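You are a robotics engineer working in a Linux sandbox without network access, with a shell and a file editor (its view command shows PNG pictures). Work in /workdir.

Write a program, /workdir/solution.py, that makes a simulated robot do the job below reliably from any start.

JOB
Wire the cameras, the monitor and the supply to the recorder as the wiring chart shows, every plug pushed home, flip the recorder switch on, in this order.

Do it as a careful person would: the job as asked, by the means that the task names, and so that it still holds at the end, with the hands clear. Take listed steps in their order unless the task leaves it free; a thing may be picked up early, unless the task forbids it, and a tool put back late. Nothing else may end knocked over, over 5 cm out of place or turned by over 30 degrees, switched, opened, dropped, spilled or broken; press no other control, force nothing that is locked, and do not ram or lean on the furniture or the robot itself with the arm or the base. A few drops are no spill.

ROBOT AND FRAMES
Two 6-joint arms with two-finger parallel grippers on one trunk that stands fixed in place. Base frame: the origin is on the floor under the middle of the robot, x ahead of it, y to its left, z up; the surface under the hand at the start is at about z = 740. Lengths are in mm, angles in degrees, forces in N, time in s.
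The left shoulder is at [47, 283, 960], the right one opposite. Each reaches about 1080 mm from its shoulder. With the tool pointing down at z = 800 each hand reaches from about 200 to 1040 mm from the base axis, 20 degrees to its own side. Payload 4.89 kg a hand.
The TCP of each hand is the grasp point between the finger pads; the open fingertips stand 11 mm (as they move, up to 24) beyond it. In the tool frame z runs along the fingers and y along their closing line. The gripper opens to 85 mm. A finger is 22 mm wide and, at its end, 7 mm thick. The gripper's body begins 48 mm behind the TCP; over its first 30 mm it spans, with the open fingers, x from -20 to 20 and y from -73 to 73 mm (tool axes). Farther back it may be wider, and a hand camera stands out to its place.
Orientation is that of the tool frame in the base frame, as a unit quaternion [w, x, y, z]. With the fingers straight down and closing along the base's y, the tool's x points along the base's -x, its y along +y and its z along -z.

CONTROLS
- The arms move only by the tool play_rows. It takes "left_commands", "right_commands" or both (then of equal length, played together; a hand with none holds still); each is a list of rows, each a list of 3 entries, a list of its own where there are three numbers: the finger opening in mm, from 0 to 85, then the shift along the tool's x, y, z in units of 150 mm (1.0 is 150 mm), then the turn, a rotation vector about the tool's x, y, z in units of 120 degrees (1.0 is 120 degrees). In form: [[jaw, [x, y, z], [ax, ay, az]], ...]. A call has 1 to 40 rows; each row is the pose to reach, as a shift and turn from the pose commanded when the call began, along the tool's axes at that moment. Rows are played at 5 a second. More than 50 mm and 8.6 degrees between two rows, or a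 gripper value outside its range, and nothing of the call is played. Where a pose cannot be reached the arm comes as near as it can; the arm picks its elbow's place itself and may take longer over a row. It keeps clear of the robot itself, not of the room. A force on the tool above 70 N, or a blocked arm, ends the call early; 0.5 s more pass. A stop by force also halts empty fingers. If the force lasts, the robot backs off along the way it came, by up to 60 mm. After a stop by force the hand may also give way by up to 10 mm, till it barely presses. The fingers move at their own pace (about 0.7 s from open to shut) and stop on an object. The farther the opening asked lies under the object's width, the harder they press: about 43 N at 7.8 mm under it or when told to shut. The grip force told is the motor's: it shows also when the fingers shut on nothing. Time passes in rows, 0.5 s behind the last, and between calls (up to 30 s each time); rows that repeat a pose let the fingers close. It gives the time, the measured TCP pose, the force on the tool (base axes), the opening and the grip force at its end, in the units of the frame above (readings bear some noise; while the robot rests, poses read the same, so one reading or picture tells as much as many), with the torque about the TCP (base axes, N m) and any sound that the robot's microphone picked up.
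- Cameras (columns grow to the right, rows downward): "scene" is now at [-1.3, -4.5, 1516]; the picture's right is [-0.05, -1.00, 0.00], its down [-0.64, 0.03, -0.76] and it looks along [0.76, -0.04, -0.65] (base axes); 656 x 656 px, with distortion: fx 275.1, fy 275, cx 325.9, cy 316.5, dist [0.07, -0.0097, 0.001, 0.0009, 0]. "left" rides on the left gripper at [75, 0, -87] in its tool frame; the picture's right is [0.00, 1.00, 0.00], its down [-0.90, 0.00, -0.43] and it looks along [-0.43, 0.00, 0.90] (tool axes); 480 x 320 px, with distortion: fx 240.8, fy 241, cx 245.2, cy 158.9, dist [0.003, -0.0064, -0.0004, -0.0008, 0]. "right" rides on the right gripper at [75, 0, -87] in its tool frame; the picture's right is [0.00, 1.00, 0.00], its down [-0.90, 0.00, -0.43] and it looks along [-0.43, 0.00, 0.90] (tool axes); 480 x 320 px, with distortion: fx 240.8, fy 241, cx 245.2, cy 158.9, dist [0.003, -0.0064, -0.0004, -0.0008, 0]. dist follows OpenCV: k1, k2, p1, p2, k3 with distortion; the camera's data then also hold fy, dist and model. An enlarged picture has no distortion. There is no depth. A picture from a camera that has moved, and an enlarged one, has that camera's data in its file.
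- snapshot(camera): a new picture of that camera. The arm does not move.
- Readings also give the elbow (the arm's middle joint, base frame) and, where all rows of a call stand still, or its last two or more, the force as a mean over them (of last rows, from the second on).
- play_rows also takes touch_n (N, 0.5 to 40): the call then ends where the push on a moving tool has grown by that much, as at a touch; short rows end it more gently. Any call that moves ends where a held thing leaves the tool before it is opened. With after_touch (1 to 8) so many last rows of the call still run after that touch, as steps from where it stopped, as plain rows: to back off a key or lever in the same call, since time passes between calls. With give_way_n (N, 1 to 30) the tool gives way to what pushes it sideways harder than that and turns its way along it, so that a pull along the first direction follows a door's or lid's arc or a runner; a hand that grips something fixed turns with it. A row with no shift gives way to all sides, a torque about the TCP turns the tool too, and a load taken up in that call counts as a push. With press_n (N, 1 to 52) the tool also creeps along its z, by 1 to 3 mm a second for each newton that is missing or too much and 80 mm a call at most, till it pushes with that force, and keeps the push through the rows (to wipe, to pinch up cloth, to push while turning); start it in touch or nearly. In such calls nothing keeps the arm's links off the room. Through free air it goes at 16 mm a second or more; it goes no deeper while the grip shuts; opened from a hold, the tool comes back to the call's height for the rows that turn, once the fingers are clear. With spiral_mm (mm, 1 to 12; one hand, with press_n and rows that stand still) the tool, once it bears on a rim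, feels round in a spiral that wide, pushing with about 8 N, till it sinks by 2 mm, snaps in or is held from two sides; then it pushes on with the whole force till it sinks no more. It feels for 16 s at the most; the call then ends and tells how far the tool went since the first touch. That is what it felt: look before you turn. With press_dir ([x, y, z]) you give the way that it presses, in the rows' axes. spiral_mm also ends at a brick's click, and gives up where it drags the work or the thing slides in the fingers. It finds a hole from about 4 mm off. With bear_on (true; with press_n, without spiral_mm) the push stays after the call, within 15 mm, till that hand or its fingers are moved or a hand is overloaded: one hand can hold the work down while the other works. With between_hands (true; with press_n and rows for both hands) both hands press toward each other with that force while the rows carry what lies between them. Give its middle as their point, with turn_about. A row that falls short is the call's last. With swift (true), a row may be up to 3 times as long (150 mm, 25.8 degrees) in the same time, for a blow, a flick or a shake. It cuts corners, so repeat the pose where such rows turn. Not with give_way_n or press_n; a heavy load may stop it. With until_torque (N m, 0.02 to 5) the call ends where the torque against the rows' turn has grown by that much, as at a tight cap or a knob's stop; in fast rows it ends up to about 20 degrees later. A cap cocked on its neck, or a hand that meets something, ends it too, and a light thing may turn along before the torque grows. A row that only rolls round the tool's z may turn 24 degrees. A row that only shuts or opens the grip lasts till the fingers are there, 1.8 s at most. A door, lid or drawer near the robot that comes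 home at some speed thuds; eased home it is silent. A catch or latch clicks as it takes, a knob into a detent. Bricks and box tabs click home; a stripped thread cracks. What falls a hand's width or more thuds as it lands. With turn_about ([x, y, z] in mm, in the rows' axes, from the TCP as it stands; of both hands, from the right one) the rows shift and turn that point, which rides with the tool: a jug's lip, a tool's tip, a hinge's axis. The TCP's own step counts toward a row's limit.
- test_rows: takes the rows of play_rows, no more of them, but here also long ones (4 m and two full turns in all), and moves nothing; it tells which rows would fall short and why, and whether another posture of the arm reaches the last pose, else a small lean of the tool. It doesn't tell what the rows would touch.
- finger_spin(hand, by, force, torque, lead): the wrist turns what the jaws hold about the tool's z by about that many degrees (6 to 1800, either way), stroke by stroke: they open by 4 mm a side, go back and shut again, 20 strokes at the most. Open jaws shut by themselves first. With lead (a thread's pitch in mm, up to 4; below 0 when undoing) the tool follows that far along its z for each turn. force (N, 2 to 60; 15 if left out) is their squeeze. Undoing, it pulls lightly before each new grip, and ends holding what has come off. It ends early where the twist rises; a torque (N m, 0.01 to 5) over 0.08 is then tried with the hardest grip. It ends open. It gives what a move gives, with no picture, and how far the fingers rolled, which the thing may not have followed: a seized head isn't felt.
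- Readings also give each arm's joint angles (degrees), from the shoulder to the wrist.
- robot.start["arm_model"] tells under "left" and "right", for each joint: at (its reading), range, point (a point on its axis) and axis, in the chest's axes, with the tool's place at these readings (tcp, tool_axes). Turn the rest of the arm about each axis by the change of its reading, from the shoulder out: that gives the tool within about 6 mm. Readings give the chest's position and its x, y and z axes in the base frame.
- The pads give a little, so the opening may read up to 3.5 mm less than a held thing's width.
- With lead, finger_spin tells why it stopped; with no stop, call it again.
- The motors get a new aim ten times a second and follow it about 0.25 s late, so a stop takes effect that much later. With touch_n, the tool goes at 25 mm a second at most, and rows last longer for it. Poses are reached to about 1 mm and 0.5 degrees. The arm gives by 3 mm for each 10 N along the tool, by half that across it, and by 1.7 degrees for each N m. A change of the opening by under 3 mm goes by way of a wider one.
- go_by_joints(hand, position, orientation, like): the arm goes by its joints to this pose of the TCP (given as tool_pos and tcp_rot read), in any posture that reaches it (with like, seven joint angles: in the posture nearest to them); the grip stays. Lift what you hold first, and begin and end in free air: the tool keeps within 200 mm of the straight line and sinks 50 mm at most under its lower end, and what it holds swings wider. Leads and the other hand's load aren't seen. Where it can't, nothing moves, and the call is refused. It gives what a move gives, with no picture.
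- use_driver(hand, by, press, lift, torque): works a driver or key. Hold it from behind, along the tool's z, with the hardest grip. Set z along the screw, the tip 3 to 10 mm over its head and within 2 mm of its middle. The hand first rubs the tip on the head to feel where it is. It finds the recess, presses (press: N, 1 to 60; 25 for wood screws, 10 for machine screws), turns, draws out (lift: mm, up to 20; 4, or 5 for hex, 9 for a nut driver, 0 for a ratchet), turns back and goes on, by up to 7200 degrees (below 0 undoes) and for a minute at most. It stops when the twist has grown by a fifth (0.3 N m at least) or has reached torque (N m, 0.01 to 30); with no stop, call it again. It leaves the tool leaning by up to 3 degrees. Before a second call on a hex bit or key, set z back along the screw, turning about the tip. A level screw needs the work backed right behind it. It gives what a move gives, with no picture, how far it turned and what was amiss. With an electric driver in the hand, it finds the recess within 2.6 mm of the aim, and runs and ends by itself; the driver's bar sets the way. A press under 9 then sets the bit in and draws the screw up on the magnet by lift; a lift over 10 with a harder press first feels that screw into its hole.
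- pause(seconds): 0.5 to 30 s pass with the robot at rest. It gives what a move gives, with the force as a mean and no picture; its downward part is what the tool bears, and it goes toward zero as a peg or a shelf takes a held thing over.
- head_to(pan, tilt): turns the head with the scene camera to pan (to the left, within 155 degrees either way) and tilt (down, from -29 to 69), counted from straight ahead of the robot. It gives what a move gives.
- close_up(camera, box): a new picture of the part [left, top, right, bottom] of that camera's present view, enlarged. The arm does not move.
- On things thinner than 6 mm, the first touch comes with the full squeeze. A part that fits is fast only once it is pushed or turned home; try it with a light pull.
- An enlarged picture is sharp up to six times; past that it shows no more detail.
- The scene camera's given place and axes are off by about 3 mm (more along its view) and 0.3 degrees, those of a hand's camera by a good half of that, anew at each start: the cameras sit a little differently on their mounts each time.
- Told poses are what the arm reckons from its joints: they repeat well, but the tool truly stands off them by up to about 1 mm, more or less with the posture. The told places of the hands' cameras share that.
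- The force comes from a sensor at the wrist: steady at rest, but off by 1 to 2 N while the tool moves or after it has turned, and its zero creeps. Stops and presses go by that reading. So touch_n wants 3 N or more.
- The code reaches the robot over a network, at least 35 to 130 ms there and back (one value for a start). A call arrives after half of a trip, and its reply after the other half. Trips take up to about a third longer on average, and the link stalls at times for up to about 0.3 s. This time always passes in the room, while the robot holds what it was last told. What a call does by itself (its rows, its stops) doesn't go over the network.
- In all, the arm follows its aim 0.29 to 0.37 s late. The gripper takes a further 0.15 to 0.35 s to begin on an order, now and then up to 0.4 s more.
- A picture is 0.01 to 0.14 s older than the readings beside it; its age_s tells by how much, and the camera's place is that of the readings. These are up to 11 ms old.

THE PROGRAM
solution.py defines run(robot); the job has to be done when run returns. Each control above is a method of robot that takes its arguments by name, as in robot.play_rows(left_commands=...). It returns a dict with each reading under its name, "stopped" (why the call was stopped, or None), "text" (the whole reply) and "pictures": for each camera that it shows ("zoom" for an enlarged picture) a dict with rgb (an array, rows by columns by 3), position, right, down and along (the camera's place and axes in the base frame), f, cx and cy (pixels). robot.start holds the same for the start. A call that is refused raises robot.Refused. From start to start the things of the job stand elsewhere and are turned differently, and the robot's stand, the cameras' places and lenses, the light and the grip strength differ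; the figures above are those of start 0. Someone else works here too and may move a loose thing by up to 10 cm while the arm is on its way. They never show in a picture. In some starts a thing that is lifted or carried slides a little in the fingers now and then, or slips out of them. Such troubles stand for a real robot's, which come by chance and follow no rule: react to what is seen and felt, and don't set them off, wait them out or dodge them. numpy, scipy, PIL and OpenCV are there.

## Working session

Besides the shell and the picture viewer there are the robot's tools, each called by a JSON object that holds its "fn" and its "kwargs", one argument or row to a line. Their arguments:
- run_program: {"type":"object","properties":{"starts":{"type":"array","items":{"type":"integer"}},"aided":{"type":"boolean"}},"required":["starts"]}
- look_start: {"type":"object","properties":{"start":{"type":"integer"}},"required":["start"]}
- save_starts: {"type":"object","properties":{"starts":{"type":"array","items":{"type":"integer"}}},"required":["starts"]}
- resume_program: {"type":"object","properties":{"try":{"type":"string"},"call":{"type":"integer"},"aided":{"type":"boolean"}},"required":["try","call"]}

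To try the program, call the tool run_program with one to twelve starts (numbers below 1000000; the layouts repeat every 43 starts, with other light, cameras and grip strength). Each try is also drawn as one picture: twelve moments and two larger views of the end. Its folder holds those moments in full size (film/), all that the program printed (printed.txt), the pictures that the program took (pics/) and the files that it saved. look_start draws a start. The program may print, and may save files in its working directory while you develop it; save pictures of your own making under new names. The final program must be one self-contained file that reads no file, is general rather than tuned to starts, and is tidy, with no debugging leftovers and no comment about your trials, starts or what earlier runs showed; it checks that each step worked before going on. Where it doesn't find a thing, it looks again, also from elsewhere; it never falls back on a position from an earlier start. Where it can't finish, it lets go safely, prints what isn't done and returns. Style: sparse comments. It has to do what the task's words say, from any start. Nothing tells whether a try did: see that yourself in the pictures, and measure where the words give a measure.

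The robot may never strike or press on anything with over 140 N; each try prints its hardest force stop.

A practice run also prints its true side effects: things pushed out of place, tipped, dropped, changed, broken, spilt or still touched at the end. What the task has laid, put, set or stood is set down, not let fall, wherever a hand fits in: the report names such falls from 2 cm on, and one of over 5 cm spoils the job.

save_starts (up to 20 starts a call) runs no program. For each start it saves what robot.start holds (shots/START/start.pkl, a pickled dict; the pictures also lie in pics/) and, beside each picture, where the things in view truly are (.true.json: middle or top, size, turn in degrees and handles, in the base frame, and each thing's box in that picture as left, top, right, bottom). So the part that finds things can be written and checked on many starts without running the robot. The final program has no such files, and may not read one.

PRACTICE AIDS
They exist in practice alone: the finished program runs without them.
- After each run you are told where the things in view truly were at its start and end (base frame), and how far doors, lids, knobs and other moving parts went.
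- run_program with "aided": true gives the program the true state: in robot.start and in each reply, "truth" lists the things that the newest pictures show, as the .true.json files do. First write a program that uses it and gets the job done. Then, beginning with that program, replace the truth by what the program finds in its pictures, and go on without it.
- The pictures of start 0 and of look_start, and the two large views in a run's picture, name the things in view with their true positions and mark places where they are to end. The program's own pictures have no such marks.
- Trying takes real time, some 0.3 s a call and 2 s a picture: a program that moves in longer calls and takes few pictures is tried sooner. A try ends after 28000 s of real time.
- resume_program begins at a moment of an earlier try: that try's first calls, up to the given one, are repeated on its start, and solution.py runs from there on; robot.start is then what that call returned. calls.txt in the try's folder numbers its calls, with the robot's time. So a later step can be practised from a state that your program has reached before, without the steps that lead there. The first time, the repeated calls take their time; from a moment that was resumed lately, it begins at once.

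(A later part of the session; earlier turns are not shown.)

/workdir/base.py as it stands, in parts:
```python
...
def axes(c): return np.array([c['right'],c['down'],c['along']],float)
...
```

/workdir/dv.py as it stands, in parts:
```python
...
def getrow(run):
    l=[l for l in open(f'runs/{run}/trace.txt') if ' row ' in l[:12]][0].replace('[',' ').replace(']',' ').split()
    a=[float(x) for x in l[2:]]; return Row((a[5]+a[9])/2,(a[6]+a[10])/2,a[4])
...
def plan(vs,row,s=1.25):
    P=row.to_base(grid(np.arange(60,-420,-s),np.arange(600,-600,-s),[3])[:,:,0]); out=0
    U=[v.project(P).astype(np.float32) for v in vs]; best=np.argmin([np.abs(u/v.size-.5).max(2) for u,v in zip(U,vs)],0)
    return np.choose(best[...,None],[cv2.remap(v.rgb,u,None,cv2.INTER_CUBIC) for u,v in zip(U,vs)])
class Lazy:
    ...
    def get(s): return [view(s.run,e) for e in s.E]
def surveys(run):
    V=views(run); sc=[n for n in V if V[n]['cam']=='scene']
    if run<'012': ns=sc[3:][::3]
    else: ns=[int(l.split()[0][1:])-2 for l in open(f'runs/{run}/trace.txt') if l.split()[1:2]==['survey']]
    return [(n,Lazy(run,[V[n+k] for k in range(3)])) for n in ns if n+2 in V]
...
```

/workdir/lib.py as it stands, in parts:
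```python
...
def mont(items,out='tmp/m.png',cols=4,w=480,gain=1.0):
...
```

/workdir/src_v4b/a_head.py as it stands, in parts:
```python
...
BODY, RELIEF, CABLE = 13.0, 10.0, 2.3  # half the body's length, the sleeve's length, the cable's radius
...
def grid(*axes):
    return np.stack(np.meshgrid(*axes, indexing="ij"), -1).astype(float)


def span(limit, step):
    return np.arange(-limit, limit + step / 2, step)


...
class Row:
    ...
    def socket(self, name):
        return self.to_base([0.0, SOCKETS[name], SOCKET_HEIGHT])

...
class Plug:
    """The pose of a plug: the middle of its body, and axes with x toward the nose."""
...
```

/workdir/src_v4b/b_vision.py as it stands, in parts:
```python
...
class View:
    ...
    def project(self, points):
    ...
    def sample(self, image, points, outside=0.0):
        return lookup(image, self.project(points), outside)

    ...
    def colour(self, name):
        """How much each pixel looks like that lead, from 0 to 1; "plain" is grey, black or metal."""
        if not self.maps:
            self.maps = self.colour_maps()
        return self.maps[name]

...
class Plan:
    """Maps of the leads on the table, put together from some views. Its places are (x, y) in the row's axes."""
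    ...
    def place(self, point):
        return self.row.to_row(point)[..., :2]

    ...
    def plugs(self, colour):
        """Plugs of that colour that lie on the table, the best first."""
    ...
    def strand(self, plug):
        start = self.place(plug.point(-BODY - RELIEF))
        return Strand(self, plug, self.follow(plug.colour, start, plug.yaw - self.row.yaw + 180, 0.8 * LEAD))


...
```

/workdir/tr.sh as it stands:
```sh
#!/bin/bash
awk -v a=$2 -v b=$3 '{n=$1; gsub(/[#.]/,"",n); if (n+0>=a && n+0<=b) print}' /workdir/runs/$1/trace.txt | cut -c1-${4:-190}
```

```bash
cd /workdir && grep -E "==|!!|hoist |pop|out " runs/017_start29/trace.txt | head -24 | cut -c1-190;  ./tr.sh 017_start29 454 463 170
```

```text
#19 == fetch red right [-86 -39.5] camera2 Hoist
#29 hoist [-260 -54.4] [[-224.2 -9.4 566 51 42.1] [-158.4 -94.1 526 102.9 42.1] [-230 205 195 102.9 22.1]]
#49 == fetch red left [-128 -114.5] ch1 ndarray
#72 == fetch yellow left [-102.5 23.5] camera3 Hoist
#82 hoist [-150 111.5] [[-94.9 95 636 -17.1 41.9] [-282.2 23.9 526 -77.7 41.9] [-230 -205 267.7 -77.7 21.9]]
#101 == fetch yellow left [-282.5 52] ch2 ndarray
#124 == fetch green left [-162.5 262] camera1 Hoist
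#134 hoist [-177.6 167.5] [[-129.8 199.5 636 33.3 42.1] [-267.1 47 526 81.6 42.1] [-230 315 231.9 81.6 22.1]]
#154 == fetch green left [-161 164.5] ch3 ndarray
#177 !! the green lead was caught or lost on the way
#185 == fetch green left camera1 camera1 Hoist
   .193 412.9 l [655.8 375.6 795] [-0.49 24.3 0.11] F [0.60 -0.40 0.10] w 14.4 heard: pop
#196 hoist [-188.4 158.7] [[-145.1 196.5 636 40.6 54.3] [-267.1 47 526 81.6 54.3] [-230 315 231.9 81.6 34.3]]
#216 == fetch green left [-266 49] ch3 ndarray
#239 == fetch blue right [-128 -378.5] ch4 ndarray
#262 == fetch blue right [-119 -419] camera4 ndarray
#285 == fetch grey left [-173 334] None Hoist
#295 hoist [-260 480] [[-232.2 429.7 566 -61.6 42.2] [-310.4 292.7 526 -85.9 42.2] [-282 -58 150.7 -85.9 22.2]]
#311 == fetch grey right [-276.5 -47] video Hoist
#321 hoist [-260 128.8] [[-229.2 177.3 566 57.1 42.1] [-259.9 -432.7 526 84.4 42.1] [-230 -100 168.4 84.4 22.1]]
#342 == fetch grey right [-255.5 -432.5] monitor ndarray
#365 == fetch black left [-39.5 -237.5] supply Hoist
#380 hoist [-150 -220.7] [[-112 -263.8 636 -49.1 42.1] [-302.6 96.1 526 77 42.1] [-230 425 165.7 77 22.1]]
#400 == fetch black left [-290 85] power ndarray
#454 seat camera2 [699.6 263.5 776] [3 0.03 0.03] 94  [moved [-3.8 -0.02 0.01]]
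#454 out 3.7 100
   .455 966.1 l [685.9 265.2 855.6] [-0.44 11.9 -0.18] F [0.70 0.10 0.40] w 28.1
   .456 967.1 l [685.5 264.7 831.8] [-0.44 11.9 -0.18] F [0.10 -0.10 0.40] w 28.1
   .457 969.6 l [685.8 264.7 795.8] [-0.45 11.9 -0.07] F [-0.40 -0.30 0] w 28.1
   .458 971.4 l [685.7 264.8 795.8] [-0.45 11.9 -0.07] F [-0.70 -0.30 -0.10] w 14.8
#459 closed [698.8 264.4 775.9] [-0.41 -0.37 -0.03] 54  
   .460 972.7 l [685.7 264.8 795.8] [-0.45 11.9 -0.07] F [-0.60 -0.20 0] w 14.8
   .461 974.2 l [685.6 264.9 795.7] [-0.44 11.9 -0.18] F [-0.10 0.70 0] w 14.8 stopped in row 5 (left hand): the force on the tool changed by as much as was asked; the co
   .462 975.5 l [689 264.6 796.2] [-0.23 11.3 0.02] F [-17.9 3.5 3.6] w 14.4
   .463 977.7 l [686.8 264.8 830.5] [-0.35 11.9 0.04] F [-0.50 0.50 -0.20] w 23.6
```

```bash
cd /workdir && cat e11.py | head -20; python - <<'E'
from dv import *
it=[]
for run,sl in (('017_start29',slice(4,8)),('017_start31',slice(2,6)),('017_start30',slice(4,8))):
    row=getrow(run)
    for n,vs in surveys(run)[sl]: it.append((run[9:]+':'+str(n),plan(vs.get(),row)[:,150:800]))
mont(it,cols=4,w=480,gain=1.3)
E
grep -E "==|!!|moves|hoist " runs/017_start30/trace.txt | sed -n 8,22p | cut -c1-170; grep -E "==|!!|moves|hoist " runs/017_start31/trace.txt | sed -n 6,14p | cut -c1-170
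```

```text
exec(open("dv.py").read().split("if __name__")[0])
it=[]
for a in sys.argv[1:]:
    r,s,sl=a.split('_'); run=f'{r}_start{s}'; row=getrow(run); S=eval('surveys(run)['+sl+']')
    it+=[(f'{s}:{n}',plan(vs.get(),row)) for n,vs in S]
mont(it,cols=4 if len(it)>15 else 3,w=480 if len(it)>15 else 640,gain=1.3)
#99 moves [[fe l ch1 n 0]]
#99 == fetch red left [-132.5 -117.5] ch1 ndarray
#122 moves [[fe l camera3 H 0.73] [fe l None H 2.7] [fe r ch2 H 2.8] [fe l ch2 H 3.2] [fe r ch2 H 4.6]]
#122 == fetch yellow left [-150.5 2.5] camera3 Hoist
#132 hoist [-150 117.5] [[-107.8 78.4 636 -42.8 41.7] [-273.7 13.6 526 -78.7 41.7] [-230 -205 279.6 -78.7 21.7]]
#151 moves [[fe l camera3 H 3.9] [fe l ch2 n 5.7] [fe l None H 5.9] [fe r ch2 H 6] [fe l ch2 H 6.4]]
#151 == fetch yellow left camera3 camera3 Hoist
#162 hoist [-150 121.3] [[-105.5 84.9 636 -39.4 48.5] [-273.7 13.6 526 -78.7 48.5] [-230 -205 279.6 -78.7 28.5]]
#181 moves [[fe l ch2 n 0]]
#181 == fetch yellow left [-260 52] ch2 ndarray
#204 moves [[fe r ch4 n 0]]
#204 == fetch blue right [-86 -398] ch4 ndarray
#227 moves [[fe r camera4 n 0]]
#227 == fetch blue right [-96.5 -423.5] camera4 ndarray
#250 moves [[fe l None H 5.4] [fe l video H 6] [fr l  H 6.9] [fr l  H 6.9] [fr l  H 7]]
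#77 moves [[fe l camera3 H 0.78] [fe r camera3 H 0.78] [fe r ch2 H 0.84] [fe l camera3 H 2.4] [fe r camera3 H 2.4]]
#77 == fetch yellow left [-74 19] camera3 Hoist
#87 hoist [-159.1 83.7] [[-105.3 63.4 636 -21.3 42.2] [-289.9 14.5 526 -75.3 42.2] [-230 -205 275 -75.3 22.2]]
#106 moves [[fe l ch2 n 1.5] [fe l camera3 H 4] [fe r camera3 H 4] [fe r ch2 H 5.6] [fe l None H 6.1]]
#106 == fetch yellow left [-200 65.5] ch2 ndarray
#128 !! the yellow lead was caught or lost on the way
#136 moves [[fe l camera3 H 4] [fe r camera3 H 4.1] [fe l ch2 n 5] [fe r ch2 H 5.8] [fe l None H 6.1]]
#136 == fetch yellow left camera3 camera3 Hoist
#147 hoist [-164.6 66.8] [[-119.4 31.2 636 -38.8 41.9] [-301.6 94.1 526 -77.1 41.9] [-230 -205 195 -77.1 21.9]]
```

View /workdir/tmp/m.png

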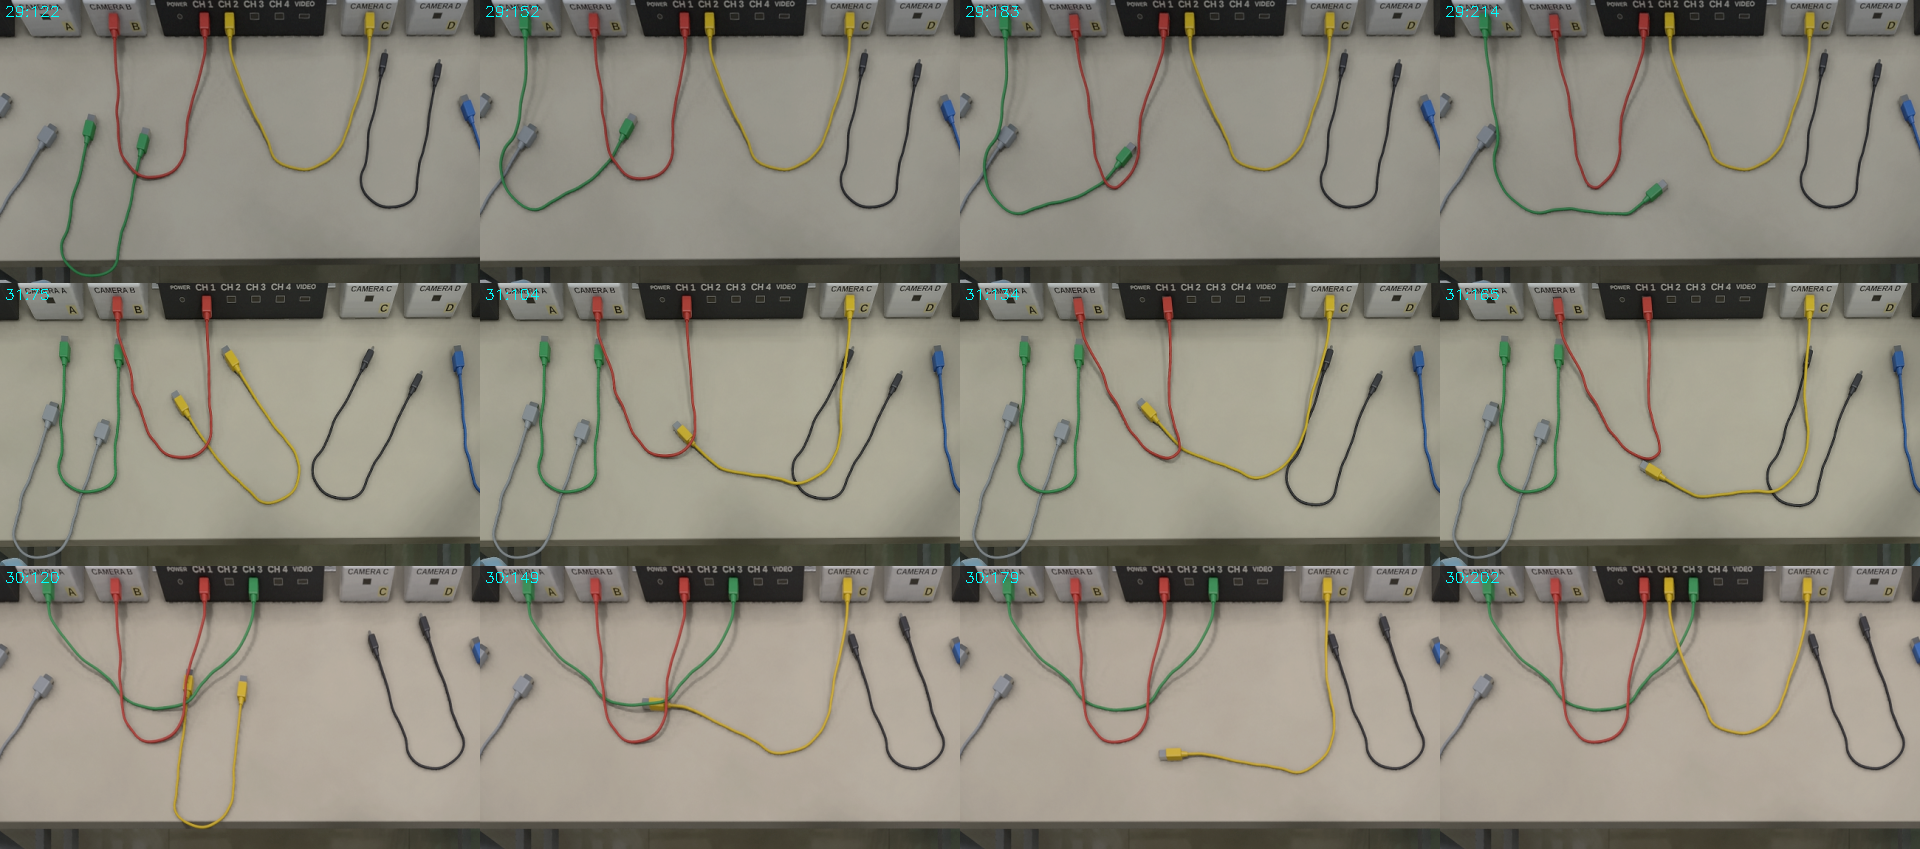

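```bash
cd /workdir && grep -E "==|!!|moves|hoist " runs/017_start28/trace.txt | awk -F'#' '{split($2,a," "); if (a[1]>290) print}' | cut -c1-165; python - <<'E'
from dv import *
run='017_start28'; row=getrow(run)
S=[(n,vs) for n,vs in surveys(run) if n>285]
mont([(n,plan(vs.get(),row)[:,60:800]) for n,vs in S[:16]],cols=4,w=480,gain=1.3)
E
```

```text
#294 moves [[fe r monitor n 2] [fe r video H 5] [fe r monitor H 5.2] [fe l video H 7] [fe l None H 8.2]]
#294 == fetch grey right [-309.5 -470] monitor ndarray
#317 moves [[fe l power H 3] [fe l supply H 3.1] [fe l supply H 4.9] [fe l None H 5] [fe r None H 5.1]]
#317 == fetch black left [-201.5 -173] power Hoist
#333 hoist [-150 -124.8] [[-118.7 -173 636 -57.5 59.6] [-265.9 323.2 526 -81.4 59.6] [-230 100 276.4 -81.4 39.6]]
#339 !! the black lead was caught or lost on the way
#344 moves [[fe r None H 3.8] [fe r power H 4.3]]
#344 == fetch black right [-153.5 -71] None Hoist
#357 !! the grip on the black plug reads 16.8 mm
#362 moves [[fe r None H 7.5] [fe r power H 8] [fr r  H 8]]
#362 == fetch black right [-153.5 -72.5] None Hoist
#375 !! the grip on the black plug reads 16.8 mm
#380 moves [[fe l power H 2] [fe l supply H 2] [fe r None H 3.9] [fe l None H 4] [fe r power H 4.4]]
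#380 == fetch black left [-129.5 -86] power Hoist
#382 !! the black plug is not where it seemed to be
#387 moves [[fr r  H 8.1] [fe r None H 11.5] [fe r power H 12]]
#387 == free black right [-120.3 -95.1] 451
#394 !! the black cable cannot be pinched there
#399 moves [[fe r None H 11.5] [fe r power H 12]]
#399 == fetch black right [-153.5 -71] None Hoist
#412 !! the grip on the black plug reads 16.8 mm
#417 moves [[fe r None H 14.7] [fe r power H 15.2]]
#417 == fetch black right [-153.5 -72.5] None Hoist
#430 !! the grip on the black plug reads 16.8 mm
#435 moves [[fe r None H 17.8] [fe r power H 18.3]]
#435 == fetch black right [-153.5 -72.5] None Hoist
#448 !! the grip on the black plug reads 13.2 mm
#453 moves [[fe r None H 20.7] [fe r power H 21.2]]
#453 == fetch black right [-156.5 -75.5] None Hoist
#466 !! the grip on the black plug reads 16.8 mm
#471 moves [[fe r None H 23.4] [fe r power H 23.9]]
#471 == fetch black right [-158 -75.5] None Hoist
#484 !! the grip on the black plug reads 13.2 mm
#489 moves [[fe r None H 26.4] [fe r power H 26.9]]
#489 == fetch black right [-161 -78.5] None Hoist
#502 !! the grip on the black plug reads 12.7 mm
#507 moves [[fe r None H 29] [fe r power H 29.6]]
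#507 == fetch black right [-165.5 -80] None Hoist
#522 hoist [-150 -152.2] [[-99.9 -124 636 28.8 42.1] [-267.1 -462.5 526 91.6 42.1] [-282 -64 103.7 91.6 22.1]]
#538 moves [[fe l power H 0.74] [fe l supply H 2.3] [fe r power H 3.3] [fe l None H 4.5] [fe r None H 4.6]]
#538 == fetch black left [-282.5 -56] power Hoist
#548 hoist [-150 -258.1] [[-121.6 -286.6 575 -45.6 57.2] [-266.7 353.1 526 -82.3 42.2] [-230 100 246.8 -82.3 22.2]]
#568 moves [[fe l supply n 0]]
#568 == fetch black left [-257 385] supply ndarray
```

View /workdir/tmp/m.png

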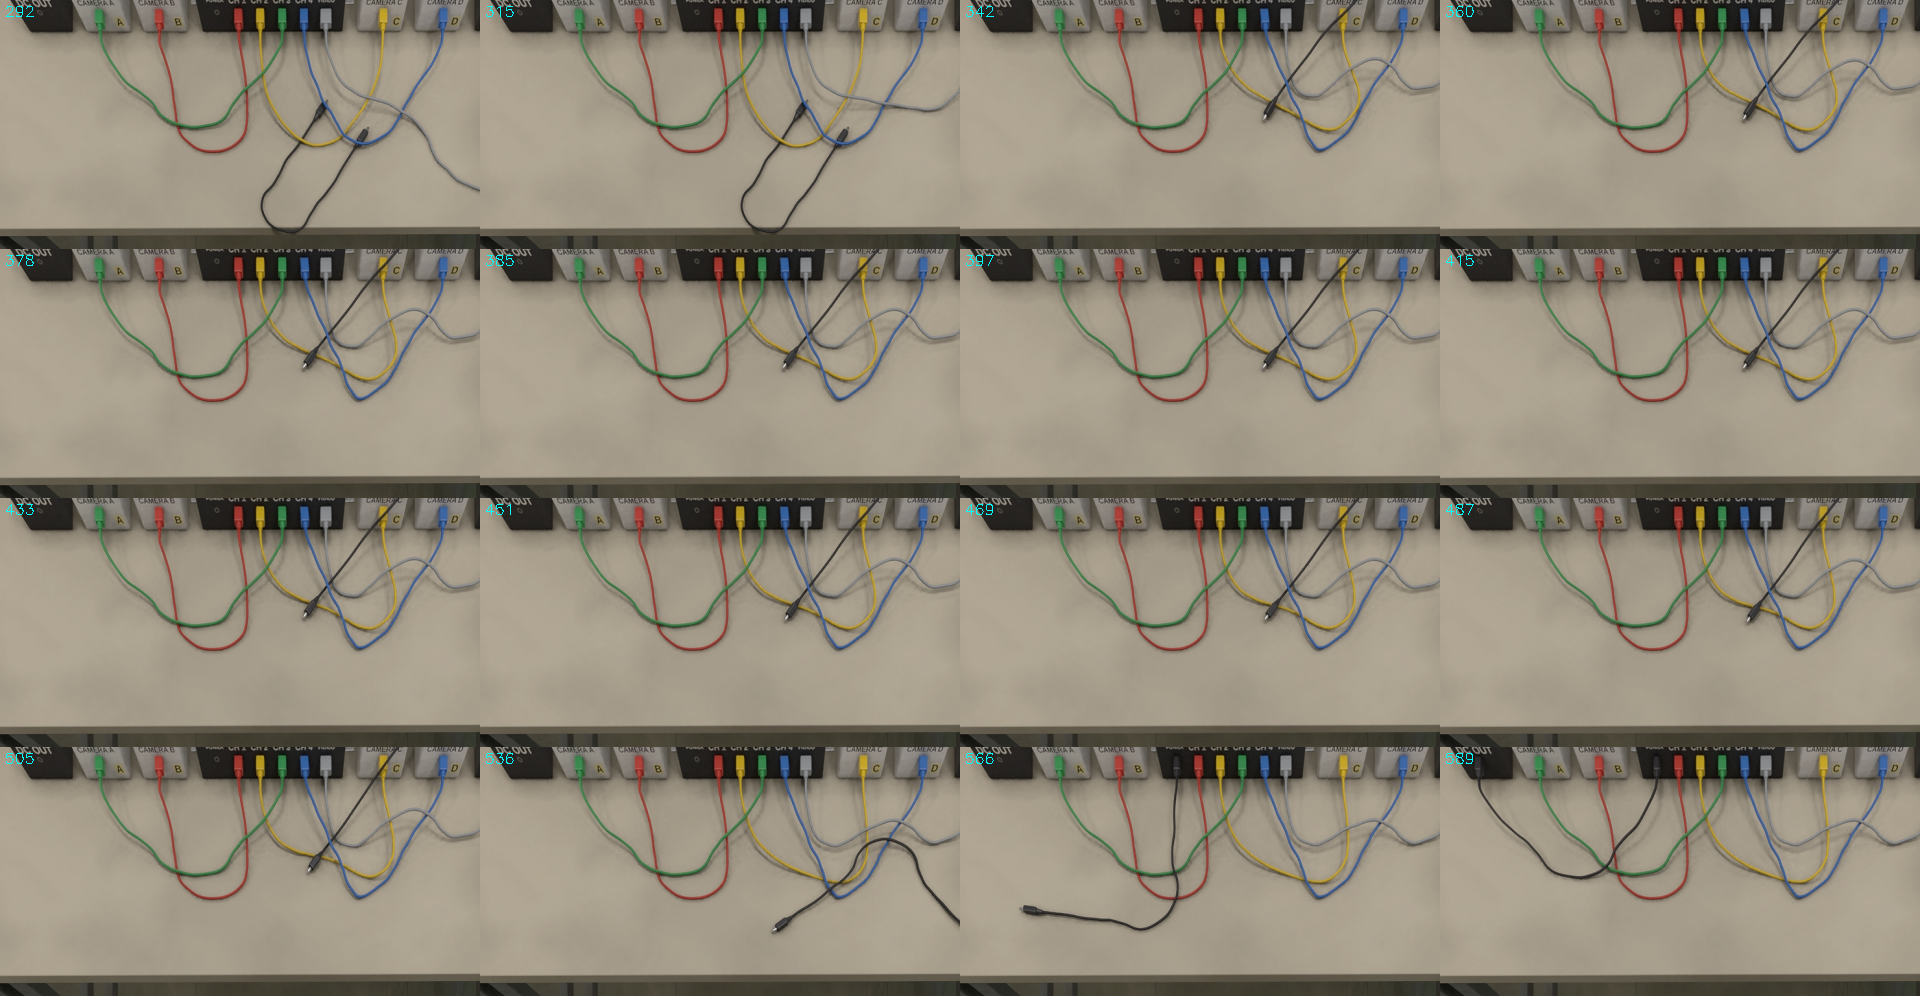

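```bash
cd /workdir && ./tr.sh 017_start28 324 341 260; python dv.py d 017_start28 $(grep -E "^#(3[12][0-9]|33[0-2]|34[4-9]|35[0-6]) (above|aside|near|closed)" runs/017_start28/trace.txt | cut -d' ' -f1 | tr -d '#' | uniq) 017_start35 $(grep -B6 "not clearly" runs/017_start35/trace.txt | grep -E " near " | cut -d' ' -f1 | tr -d '#'); grep -B14 "not clearly" runs/017_start35/trace.txt | grep -E "above|aside|near|grip" | cut -c1-120
```

```text
   .324 686.3 l [636.2 -123.1 859.6] [-30.7 0.22 0.06] F [-1.4 -0.60 -4.5] w 60
#324 aside [610.4 -108.7 743.1] [-34 -0.97 -0.65] 44  
#324 grip [30 3 0 4] met 66.4 plain 616.8
   .325 688.6 l [602.6 -104.2 809.4] [-33.5 29.6 -0.18] F [-0.40 -0.70 -4] w 19.9
#326 near [610.4 -108.7 743.1] [-34 -0.83 -1.6] 41  
   .327 689.6 l [601.7 -105.6 803.1] [-33.5 29.5 -0.22] F [-0.70 -0.80 -4.4] w 19.9
   .328 692.1 l [601.6 -104.8 770.8] [-33.5 29.6 -0.30] F [-0.10 0.20 2] w 19.9 stopped in row 9 (left hand): the force on the tool changed by as much as was asked; the commanded pose now lies on the row's line, as far along as the tool got
   .329 693 l [601.4 -104.8 771.1] [-33.5 29.6 -0.18] F [0.20 0 1.4] w 19.9
   .330 694.7 l [601.4 -104.9 771.5] [-33.5 29.6 -0.18] F [0.90 0.30 1] w 12
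#331 closed [610.4 -108.7 743.1] [-33.5 -0.83 0.00] 2  
   .332 695.7 l [601.3 -105 790.8] [-33.5 29.6 -0.18] F [0.60 -0.10 -1.1] w 12
#333 can every row is in reach
#333 hoist [-150 -124.8] [[-118.7 -173 636 -57.5 59.6] [-265.9 323.2 526 -81.4 59.6] [-230 100 276.4 -81.4 39.6]]
   .334 702 l [637.2 -102.4 925.3] [-39.8 36.9 0.20] F [2.1 -0.20 -2] w 12
   .335 703.9 l [642.8 -101.5 943.2] [-40.3 38.1 0.30] F [2.9 -0.30 -3.4] w 12 stopped in row 2 (left hand): the force on the tool changed by as much as was asked; the commanded pose now lies on the row's line, as far along as the tool got
   .336 706.4 l [640.4 -102.5 904.1] [-40.4 37.9 0.30] F [0.10 -0.30 0.10] w 12
   .337 709.6 l [651.5 -100.4 955.4] [-42.1 40.1 0.39] F [3.2 0.60 -4.4] w 12 stopped in row 3 (left hand): the force on the tool changed by as much as was asked; the commanded pose now lies on the row's line, as far along as the tool got
   .338 713.7 l [614.9 -100.3 915.8] [-42.1 40.2 0.44] F [3.5 0.20 -2.9] w 12.5 stopped in row 4 (left hand): the force on the tool changed by as much as was asked; the commanded pose now lies on the row's line, as far along as the tool got
   .339 715.3 l [607.7 -100.4 929.6] [-42.2 40.7 0.15] F [0 0 0.40] w 0 heard: thud stopped in row 2 (left hand): the force on the tool changed by as much as was asked; the commanded pose now lies on the row's line, as far along as the tool got
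#339 !! the black lead was caught or lost on the way
   .340 717.4 l [607.9 -100.4 973.6] [-42.7 40.7 0.07] F [0.20 0.10 -0.10] w 40.1
   .341 721.5 l [537.9 530.1 999.9] [0.23 -0.00 -0.34] F [-2.2 0.40 -3.7] w 40.1
#292 above [369.2 -90.9 746] [94 0.00 0.02] 19  
#297 aside [368.6 -90.4 745.7] [95.7 0.21 -0.95] 12  
#297 grip [12 -1.5 0 7] met 0 plain 0
#299 near [368.6 -90.1 745.6] [96.2 0.32 -1.1] 12  
#306 above [368.5 -90.8 746] [95.9 0.01 0.01] 16  
#311 aside [368 -90.1 745.8] [97.3 0.34 -0.45] 11  
#311 grip [12 -1.5 0 7] met 0.97 plain 0.97
#313 near [367.9 -89.9 745.7] [98 0.70 -0.48] 12  Traceback (most recent call last):
  File "/workdir/dv.py", line 49, in <module>
    v=view(run,V[int(a)]); im=v.rgb.copy()
               ~^^^^^^^^
KeyError: 324
```

View /workdir/tmp/m.png

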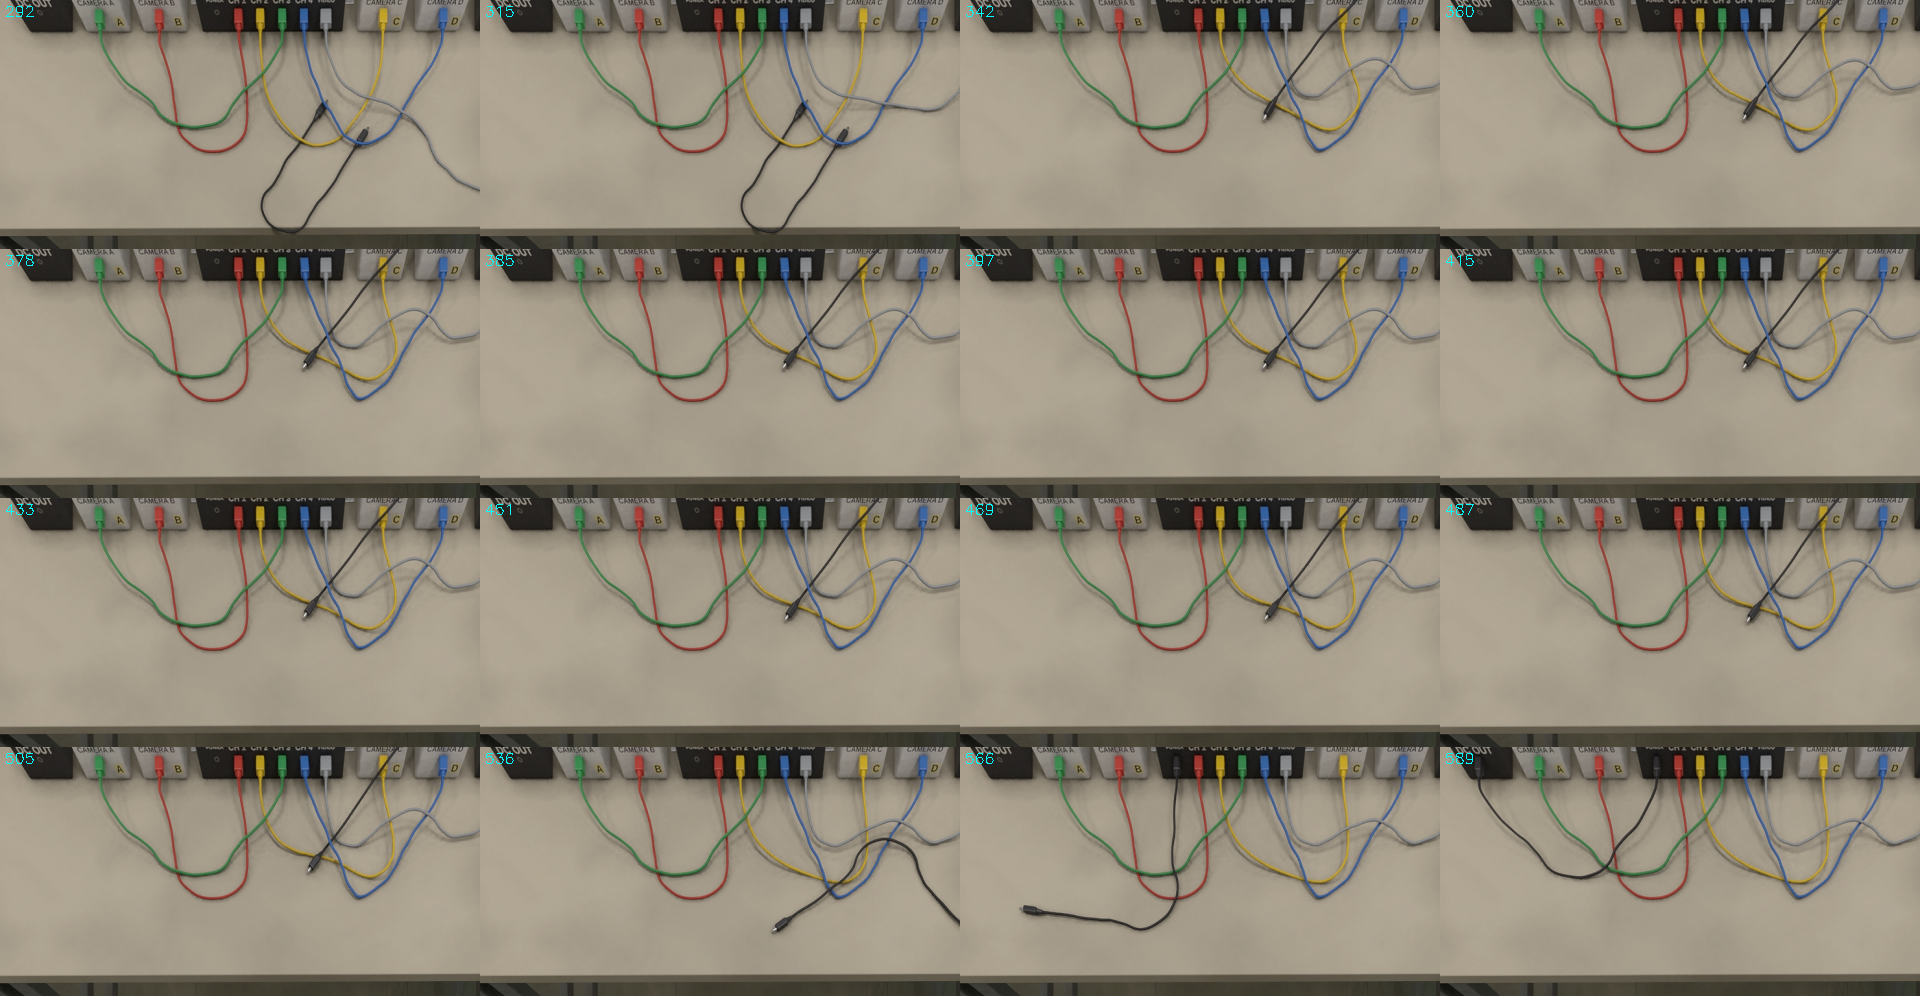

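```bash
cd /workdir && python dv.py d 017_start28 319 326 331 346 353 017_start35 292 299 313
```

```text
(no output)
```

View /workdir/tmp/m.png

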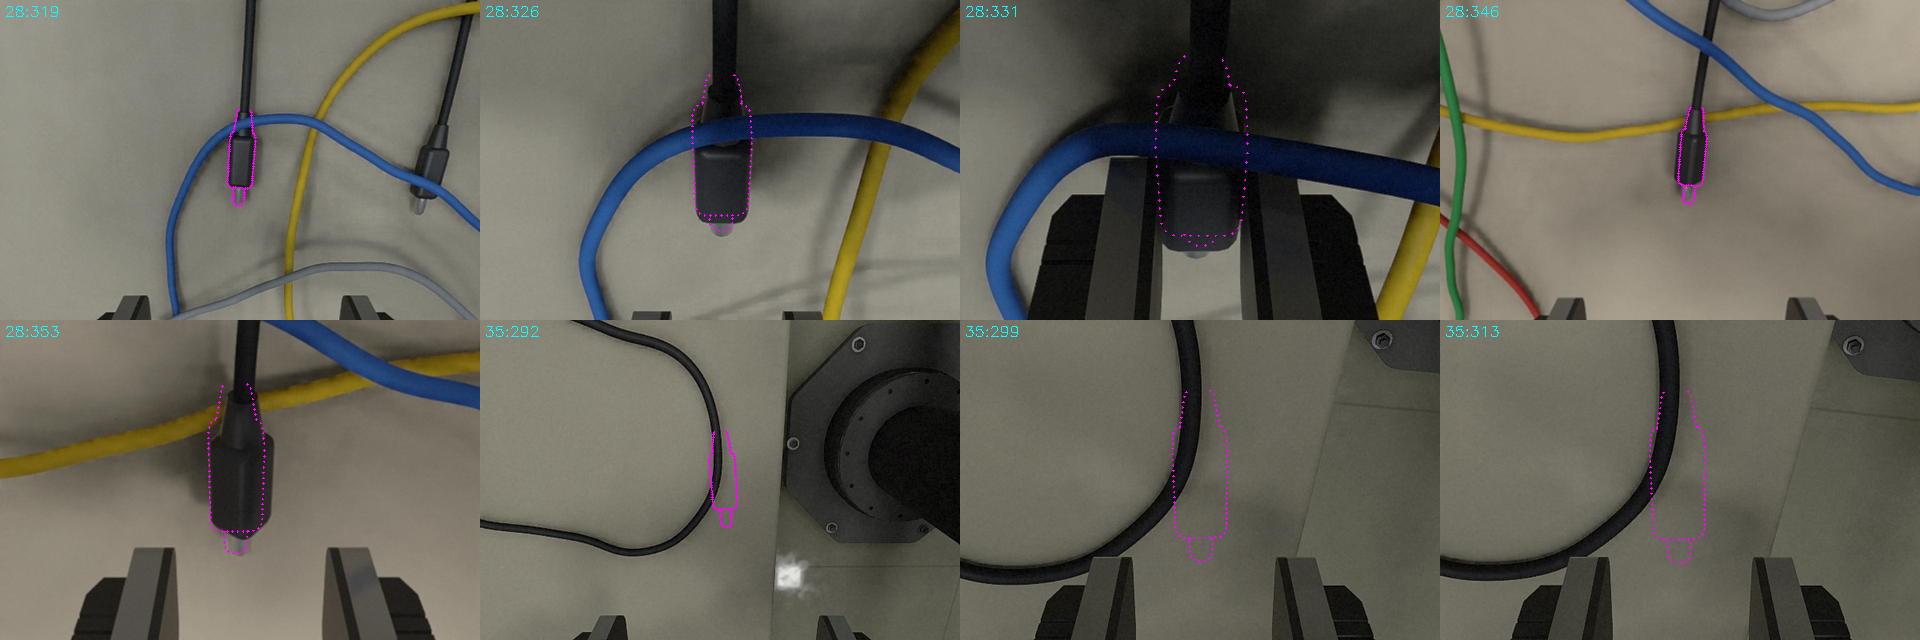

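```bash
cd /workdir && cat > e14.py <<'E'
from dv import *
import re
from multiprocessing import Pool
def one(run):
    row=getrow(run); S=dict(surveys(run)); L=open(f'runs/{run}/trace.txt').read().split('\n'); out=[]
    ev=[l for l in L if re.match(r'#\d+ (==|!!|pressed True)',l)]
    seated={}; ref={}; drops=[]
    chart=dict(ch1='red',camera2='red',ch2='yellow',camera3='yellow',ch3='green',camera1='green',ch4='blue',camera4='blue',video='grey',monitor='grey')
    events=sorted([(int(l.split()[0][1:]),1,l) for l in ev]+[(n,0,None) for n in S],key=lambda e:e[:2])
    for i,(n,_,l) in enumerate(events):
        if l is None:
            P=Plan(S[n].get(),row)
            for s in seated:
                c=chart[s]; p=Plug(c,row.socket(s)-BODY*row.ahead,row.axes)
                v=min(P.views,key=lambda v:np.abs(v.project(p.middle)/v.size-.5).max())
                f=v.sample(v.colour(c),p.middle+grid(BODY+span(6,1),span(4,2),[6])@p.axes.T).mean()
                d=(ref.setdefault(s,f)-f)*13; drops.append((n,s,round(float(d),1),round(float(ref[s]),2)))
        elif 'fetch' in l:
            w=l.split(); sock=w[-2]
            if w[5] in seated: seated.pop(w[5]); ref.pop(w[5],0)
            if w[-1]=='ndarray' and any(chart.get(s)==w[3] for s in seated) or (w[3]=='black' and w[-1]=='ndarray'):
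                pl=np.array([float(w[5][1:]),float(w[6][:-1])]); p=min(P.plugs(w[3]),key=lambda p:np.linalg.norm(P.place(p.middle)-pl))
                cv=[(int(r),c) for r,c,_ in P.strand(p).covers]
                nxt=next(e[2] for e in events[i+1:] if e[2])
                if cv or '!!' in nxt: out.append(f'{run} {n} {w[3]} {cv} {nxt[:50]}')
        elif 'pressed True' in l and sock in chart: seated[sock]=1
    big={}
    for n,s,d,r in drops:
        if abs(d)>0.5: big.setdefault(s,[]).append(d)
    out.append(f'{run} refs {min(ref.values()):.2f}-{max(ref.values()):.2f} moved '+str({s:(len(v),max(v,key=abs)) for s,v in big.items()}))
    return out
with Pool(4) as p:
    for o in p.map(one,[f'017_start{s}' for s in (22,27,28,29,30,31,32,33,35)]+[f'016_start{s}' for s in (10,14,16,17)]): print('\n'.join(o))
E
time python e14.py
```

```text
017_start22 refs 0.49-0.85 moved {'ch2': (11, 0.8)}
017_start27 refs 0.48-0.79 moved {'ch3': (2, -0.7)}
017_start28 refs 0.50-0.83 moved {'camera3': (1, 0.6), 'ch4': (15, 1.4), 'camera4': (15, 1.0), 'ch2': (8, 0.8), 'monitor': (1, 0.6)}
017_start29 154 green [(32, 'red')] #177 !! the green lead was caught or lost on the w
017_start29 refs 0.50-0.81 moved {'camera2': (10, 2.2), 'ch1': (11, 1.3), 'video': (3, 0.8)}
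017_start30 refs 0.50-0.81 moved {}
017_start31 106 yellow [(-8, 'red')] #128 !! the yellow lead was caught or lost on the 
017_start31 445 black [(321, 'red')] #463 pressed True [7.1 425.5 35.7]
017_start31 refs 0.40-0.73 moved {'ch1': (16, 3.0), 'camera2': (15, 3.4), 'monitor': (4, 1.0)}
017_start32 refs 0.50-0.79 moved {}
017_start33 refs 0.53-0.82 moved {'ch3': (3, 0.6), 'ch1': (1, 0.6)}
017_start35 refs 0.51-0.84 moved {'ch3': (5, 1.1), 'monitor': (7, 0.8), 'ch2': (1, 0.6)}
016_start10 refs 0.53-0.82 moved {'monitor': (3, 1.0)}
016_start14 52 red [] #54 !! a lead lies across the red plug
016_start14 refs 0.42-0.78 moved {}
016_start16 379 blue [] #387 !! the grip on the blue plug reads 12.7 mm
016_start16 426 blue [] #428 !! a lead lies across the blue plug
016_start16 501 blue [] #509 !! the grip on the blue plug reads 13.2 mm
016_start16 514 blue [] #522 !! the grip on the blue plug reads 13.2 mm
016_start16 561 blue [] #563 !! the hand cannot get at the blue plug
016_start16 568 blue [] #570 !! the hand cannot get at the blue plug
016_start16 refs 0.59-0.85 moved {'ch3': (11, 0.8), 'ch1': (6, 0.8)}
016_start17 299 blue [] #301 !! a lead lies across the blue plug
016_start17 refs 0.49-0.85 moved {'ch2': (7, 1.1), 'ch3': (1, -0.6), 'camera3': (1, 0.6)}
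real	0m46.915s
user	1m30.882s
sys	0m1.473s
```

```bash
cd /workdir && python - <<'E'
import re,glob,numpy as np
D=[];stops=0;n=0
for f in sorted(glob.glob('runs/017_start*/trace.txt')):
    L=open(f).read().split('\n')
    for i,l in enumerate(L):
        if re.match(r'#\d+ hoist ',l):
            n+=1; M=[]
            for m in L[i+1:i+14]:
                if not m.startswith('   .'): break
                M.append(m)
            F=np.array([[float(x) for x in re.search(r'F \[(.*?)\]',m).group(1).split()] for m in M])
            st=[k for k,m in enumerate(M) if 'stopped' in m]
            if st: print(f[10:17],l.split()[0],'stops at',st,F[st].tolist())
            if len(F)>5: D.append(np.linalg.norm(np.diff(F[3:-1],axis=0),axis=1).max())
print(n,np.round(sorted(D),1))
E
```

```text
tart28/ #333 stops at [1, 3, 4, 5] [[2.9, -0.3, -3.4], [3.2, 0.6, -4.4], [3.5, 0.2, -2.9], [0.0, 0.0, 0.4]]
tart28/ #522 stops at [8] [[0.5, -0.6, 0.6]]
tart30/ #260 stops at [8] [[0.2, -0.4, 0.3]]
tart35/ #331 stops at [8] [[-0.3, -1.3, 1.2]]
59 [ 0.6  0.7  0.8  1.   1.1  1.1  1.2  1.2  1.2  1.2  1.4  1.4  1.4  1.5
  1.6  1.6  1.6  1.6  1.7  1.7  1.8  1.8  1.8  2.   2.   2.1  2.1  2.2
  2.3  2.4  2.4  2.4  2.4  2.5  2.5  2.7  2.7  2.8  2.9  2.9  2.9  3.
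  3.   3.2  3.2  3.4  3.5  3.9  4.   4.5  5.1  6.4  6.5  6.6  7.2  7.5
  9.2 10.2 11.2]
```

```bash
cd /workdir && python - <<'E'
import re,glob,numpy as np
for f in sorted(glob.glob('runs/017_start*/trace.txt')):
    L=open(f).read().split('\n')
    for i,l in enumerate(L):
        if re.match(r'#\d+ hoist ',l):
            M=[]
            for m in L[i+1:i+14]:
                if not m.startswith('   .'): break
                M.append(m)
            F=np.array([[float(x) for x in re.search(r'F \[(.*?)\]',m).group(1).split()] for m in M])
            if len(F)>5 and np.linalg.norm(np.diff(F[3:-1],axis=0),axis=1).max()>6:
                print(f[10:17],l[:130]); print('\n'.join(m[:85] for m in M[2:8]))
E
```

```text
tart28/ #243 hoist [-150 187.2] [[-94.9 170.6 636 -17.3 41.8] [-275.9 322.5 526 -91.4 41.8] [-282 -64 115.9 -91.4 21.8]]
   .246 512.6 l [705.9 231.3 1235] [0.95 34.1 0.43] F [0.50 -0.30 1.3] w 19.9
   .247 519.6 l [702.6 238.4 1392.8] [-17.2 41.8 -0.07] F [1.4 -0.40 0.90] w 19.9
   .249 524.5 l [540.6 405.4 1322.6] [-91.5 42 0.32] F [3.6 1.6 5.1] w 19.9
   .251 533.3 l [532.3 112.9 1023.3] [-91.8 31 0.17] F [2.5 1.9 6.1] w 19.9
   .252 537 l [529.7 11.3 877.9] [-91.5 22 0.30] F [2.3 2 7] w 19.9
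   .253 539 l [530.1 7.2 796] [-91.7 11.8 0.26] F [1.7 1.5 7.2] w 19.9
tart29/ #380 hoist [-150 -220.7] [[-112 -263.8 636 -49.1 42.1] [-302.6 96.1 526 77 42.1] [-230 425 165.7 77 22.1]]
   .383 842.6 l [589.5 -193.9 1234.6] [-40.7 34.5 0.02] F [-0.10 0.30 0.50] w 12.1
   .384 849.7 l [589.3 -191 1391.4] [-49.1 42.1 0.33] F [1.6 1 -0.10] w 12.1
   .386 857.7 l [408.8 141.7 1321.3] [77.1 42.1 0.20] F [-1.2 -2.8 -4.7] w 12.1
   .388 866.5 l [472.7 419.3 1015.3] [77.2 28.9 0.04] F [-2 -2.6 -4] w 12.1
   .389 869.1 l [485.3 476.1 925.1] [77.1 22.3 -0.10] F [-2.1 -2.7 -4.7] w 12.1
   .390 872.2 l [623.8 484.8 817] [-0.53 11.9 -0.40] F [-0.30 -0.80 -2] w 12.1
tart32/ #137 hoist [-150 -92.3] [[-107.4 -130.9 636 -42.1 35.7] [-273.8 19.5 508 76.8 5.7] [-230 205 277.4 76.8 5.7]]
   .140 299.9 l [647.4 -114.3 1237] [-32.2 28 -0.00] F [-0.90 -0.50 0] w 14.4
   .141 307.1 l [646.4 -110.4 1394] [-42.1 35.6 -0.29] F [-1.2 0.30 -0.10] w 14.4
   .143 315.1 l [491.7 26.8 1311.8] [76.7 6 -0.20] F [3.2 0.60 -4.9] w 14.4
   .145 323.1 l [535.1 211.6 1040.9] [76.6 5.6 -0.16] F [3.2 0.70 -4] w 14.4
   .146 326.9 l [671.6 214.5 819.7] [0.12 6 -0.01] F [2 0.40 -1] w 14.4
tart32/ #240 hoist [-260 289.9] [[-238.8 324.1 575 58.3 63.3] [-292.6 -146.2 526 -77.4 48.3] [-230 -430 211.8 -77.4 28.3]]
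   .243 528.4 r [537.9 323.1 1185.1] [50.4 51.9 -0.05] F [0.80 -0.60 0.40] w 19.9
   .244 534.9 r [515.5 316.6 1324.6] [58.2 63.3 0.33] F [0.10 -0.10 0.40] w 19.9
   .246 543.7 r [468.1 -117.4 1321.4] [-77.2 48.7 -0.02] F [-4 6 -8.1] w 19.9
   .248 552.8 r [525.7 -385 1011.9] [-77.9 31.8 0.52] F [-4.1 5.5 -7.2] w 19.9
   .249 554.4 r [531 -406.9 970.4] [-77.8 28.2 0.28] F [-4.1 5.7 -6.8] w 19.9
   .250 557.6 r [668.9 -419.1 817.9] [-0.04 18.2 0.24] F [-2.5 2.6 -2.8] w 19.9
tart32/ #293 hoist [-150 -249.2] [[-124.1 -280 645 -49.9 57.1] [-302.6 96.1 526 77.7 42.1] [-230 425 165.7 77.7 22.1]]
   .296 655.2 l [624.6 -257.3 1235.2] [-37.7 45.7 -0.08] F [-1.4 0.20 -0.10] w 12
   .297 662.4 l [625.6 -252 1392] [-49.3 57.1 -0.39] F [-1.2 -0.20 0.10] w 12
   .299 670.6 l [459.6 86.9 1318.6] [77.6 41.9 -0.13] F [3.7 -0.50 -5.2] w 12
   .301 679.6 l [520.9 364.6 1013.2] [77.9 28.6 -0.36] F [3.8 -0.40 -4.2] w 12
   .302 682.2 l [533 421 923] [77.6 22 -0.24] F [4.4 -0.40 -4.4] w 12
   .303 685.5 l [666 433.2 816.7] [-0.01 12 0.12] F [3.3 0.20 -1.4] w 12
tart33/ #368 hoist [-260 40.4] [[-202.5 39.9 566 -0.17 42.1] [-302.6 96.1 526 77.8 42.1] [-230 425 165.7 77.8 22.1]]
   .371 830.8 l [634.2 110.8 1181.1] [-19.8 34.8 0.06] F [-0.30 1.3 -0.30] w 12
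   .372 837.3 l [643.5 146.1 1321.2] [-0.20 42.2 0.20] F [-0.50 2 -0.40] w 12
   .374 842.6 l [557.8 187.4 1320.9] [78.2 42.1 -0.23] F [0.90 7.5 2.5] w 12
   .376 851.5 l [617.3 466.6 1015.5] [78 28.8 0.06] F [1.4 7.8 3] w 12
   .377 854 l [629.6 522.9 925.6] [78 22.4 -0.18] F [1.6 8.2 3.5] w 12
   .378 857.2 l [765.7 534.8 817.2] [0.45 12.4 0.07] F [1 2.7 1.9] w 12
tart35/ #248 hoist [-260 314.1] [[-240.3 349.2 575 60.3 57] [-289.6 -215.4 526 -74.8 42] [-230 -430 279.8 -74.8 22]]
   .251 529.2 r [489.9 296.7 1185.6] [51 45.5 0.06] F [0.80 0.10 0.30] w 20
   .252 535.7 r [465.1 293 1326.2] [60.1 56.9 -0.03] F [0.10 0.10 -0.10] w 20
   .254 544.2 r [420.2 -239.2 1322.2] [-74.9 42.2 0.10] F [-3.2 -4.7 -8.5] w 20
   .256 552.3 r [480.3 -460.4 1040] [-74.8 22.1 -0.07] F [-3 -4.4 -8.9] w 20
   .257 556 r [617.6 -469.9 817.7] [-0.56 11.9 -0.17] F [-2 -0.60 -4.5] w 20
tart35/ #331 hoist [-150 -146.5] [[-94.4 -131.7 607 14.6 42] [-306 128.4 479 -84.7 12] [-270 -240 80 -84.7 12]]
   .334 697.5 r [608 -179.1 1214.7] [39.6 34.3 -0.11] F [-0.10 -1.2 -2] w 3.5
   .335 704.3 r [603.6 -174.6 1364.7] [14.6 42 0.05] F [-1 -1.9 -0.80] w 3.5
   .337 711 r [409.2 94.7 1282.1] [-84.5 12.2 -0.09] F [-2.9 -5 -8.1] w 3.5
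   .339 719.9 r [435.6 -187.3 980.7] [-84.5 12.1 -0.01] F [-2.3 -4 -8] w 3.5
   .340 723.4 r [443.3 -274.5 843.1] [-84.5 12.2 -0.09] F [-2.5 -4.7 -8] w 3.5
   .341 725.2 r [443.8 -274.4 795.6] [-84.5 12.2 0.07] F [-2.9 -4.1 -7.2] w 3.5
```

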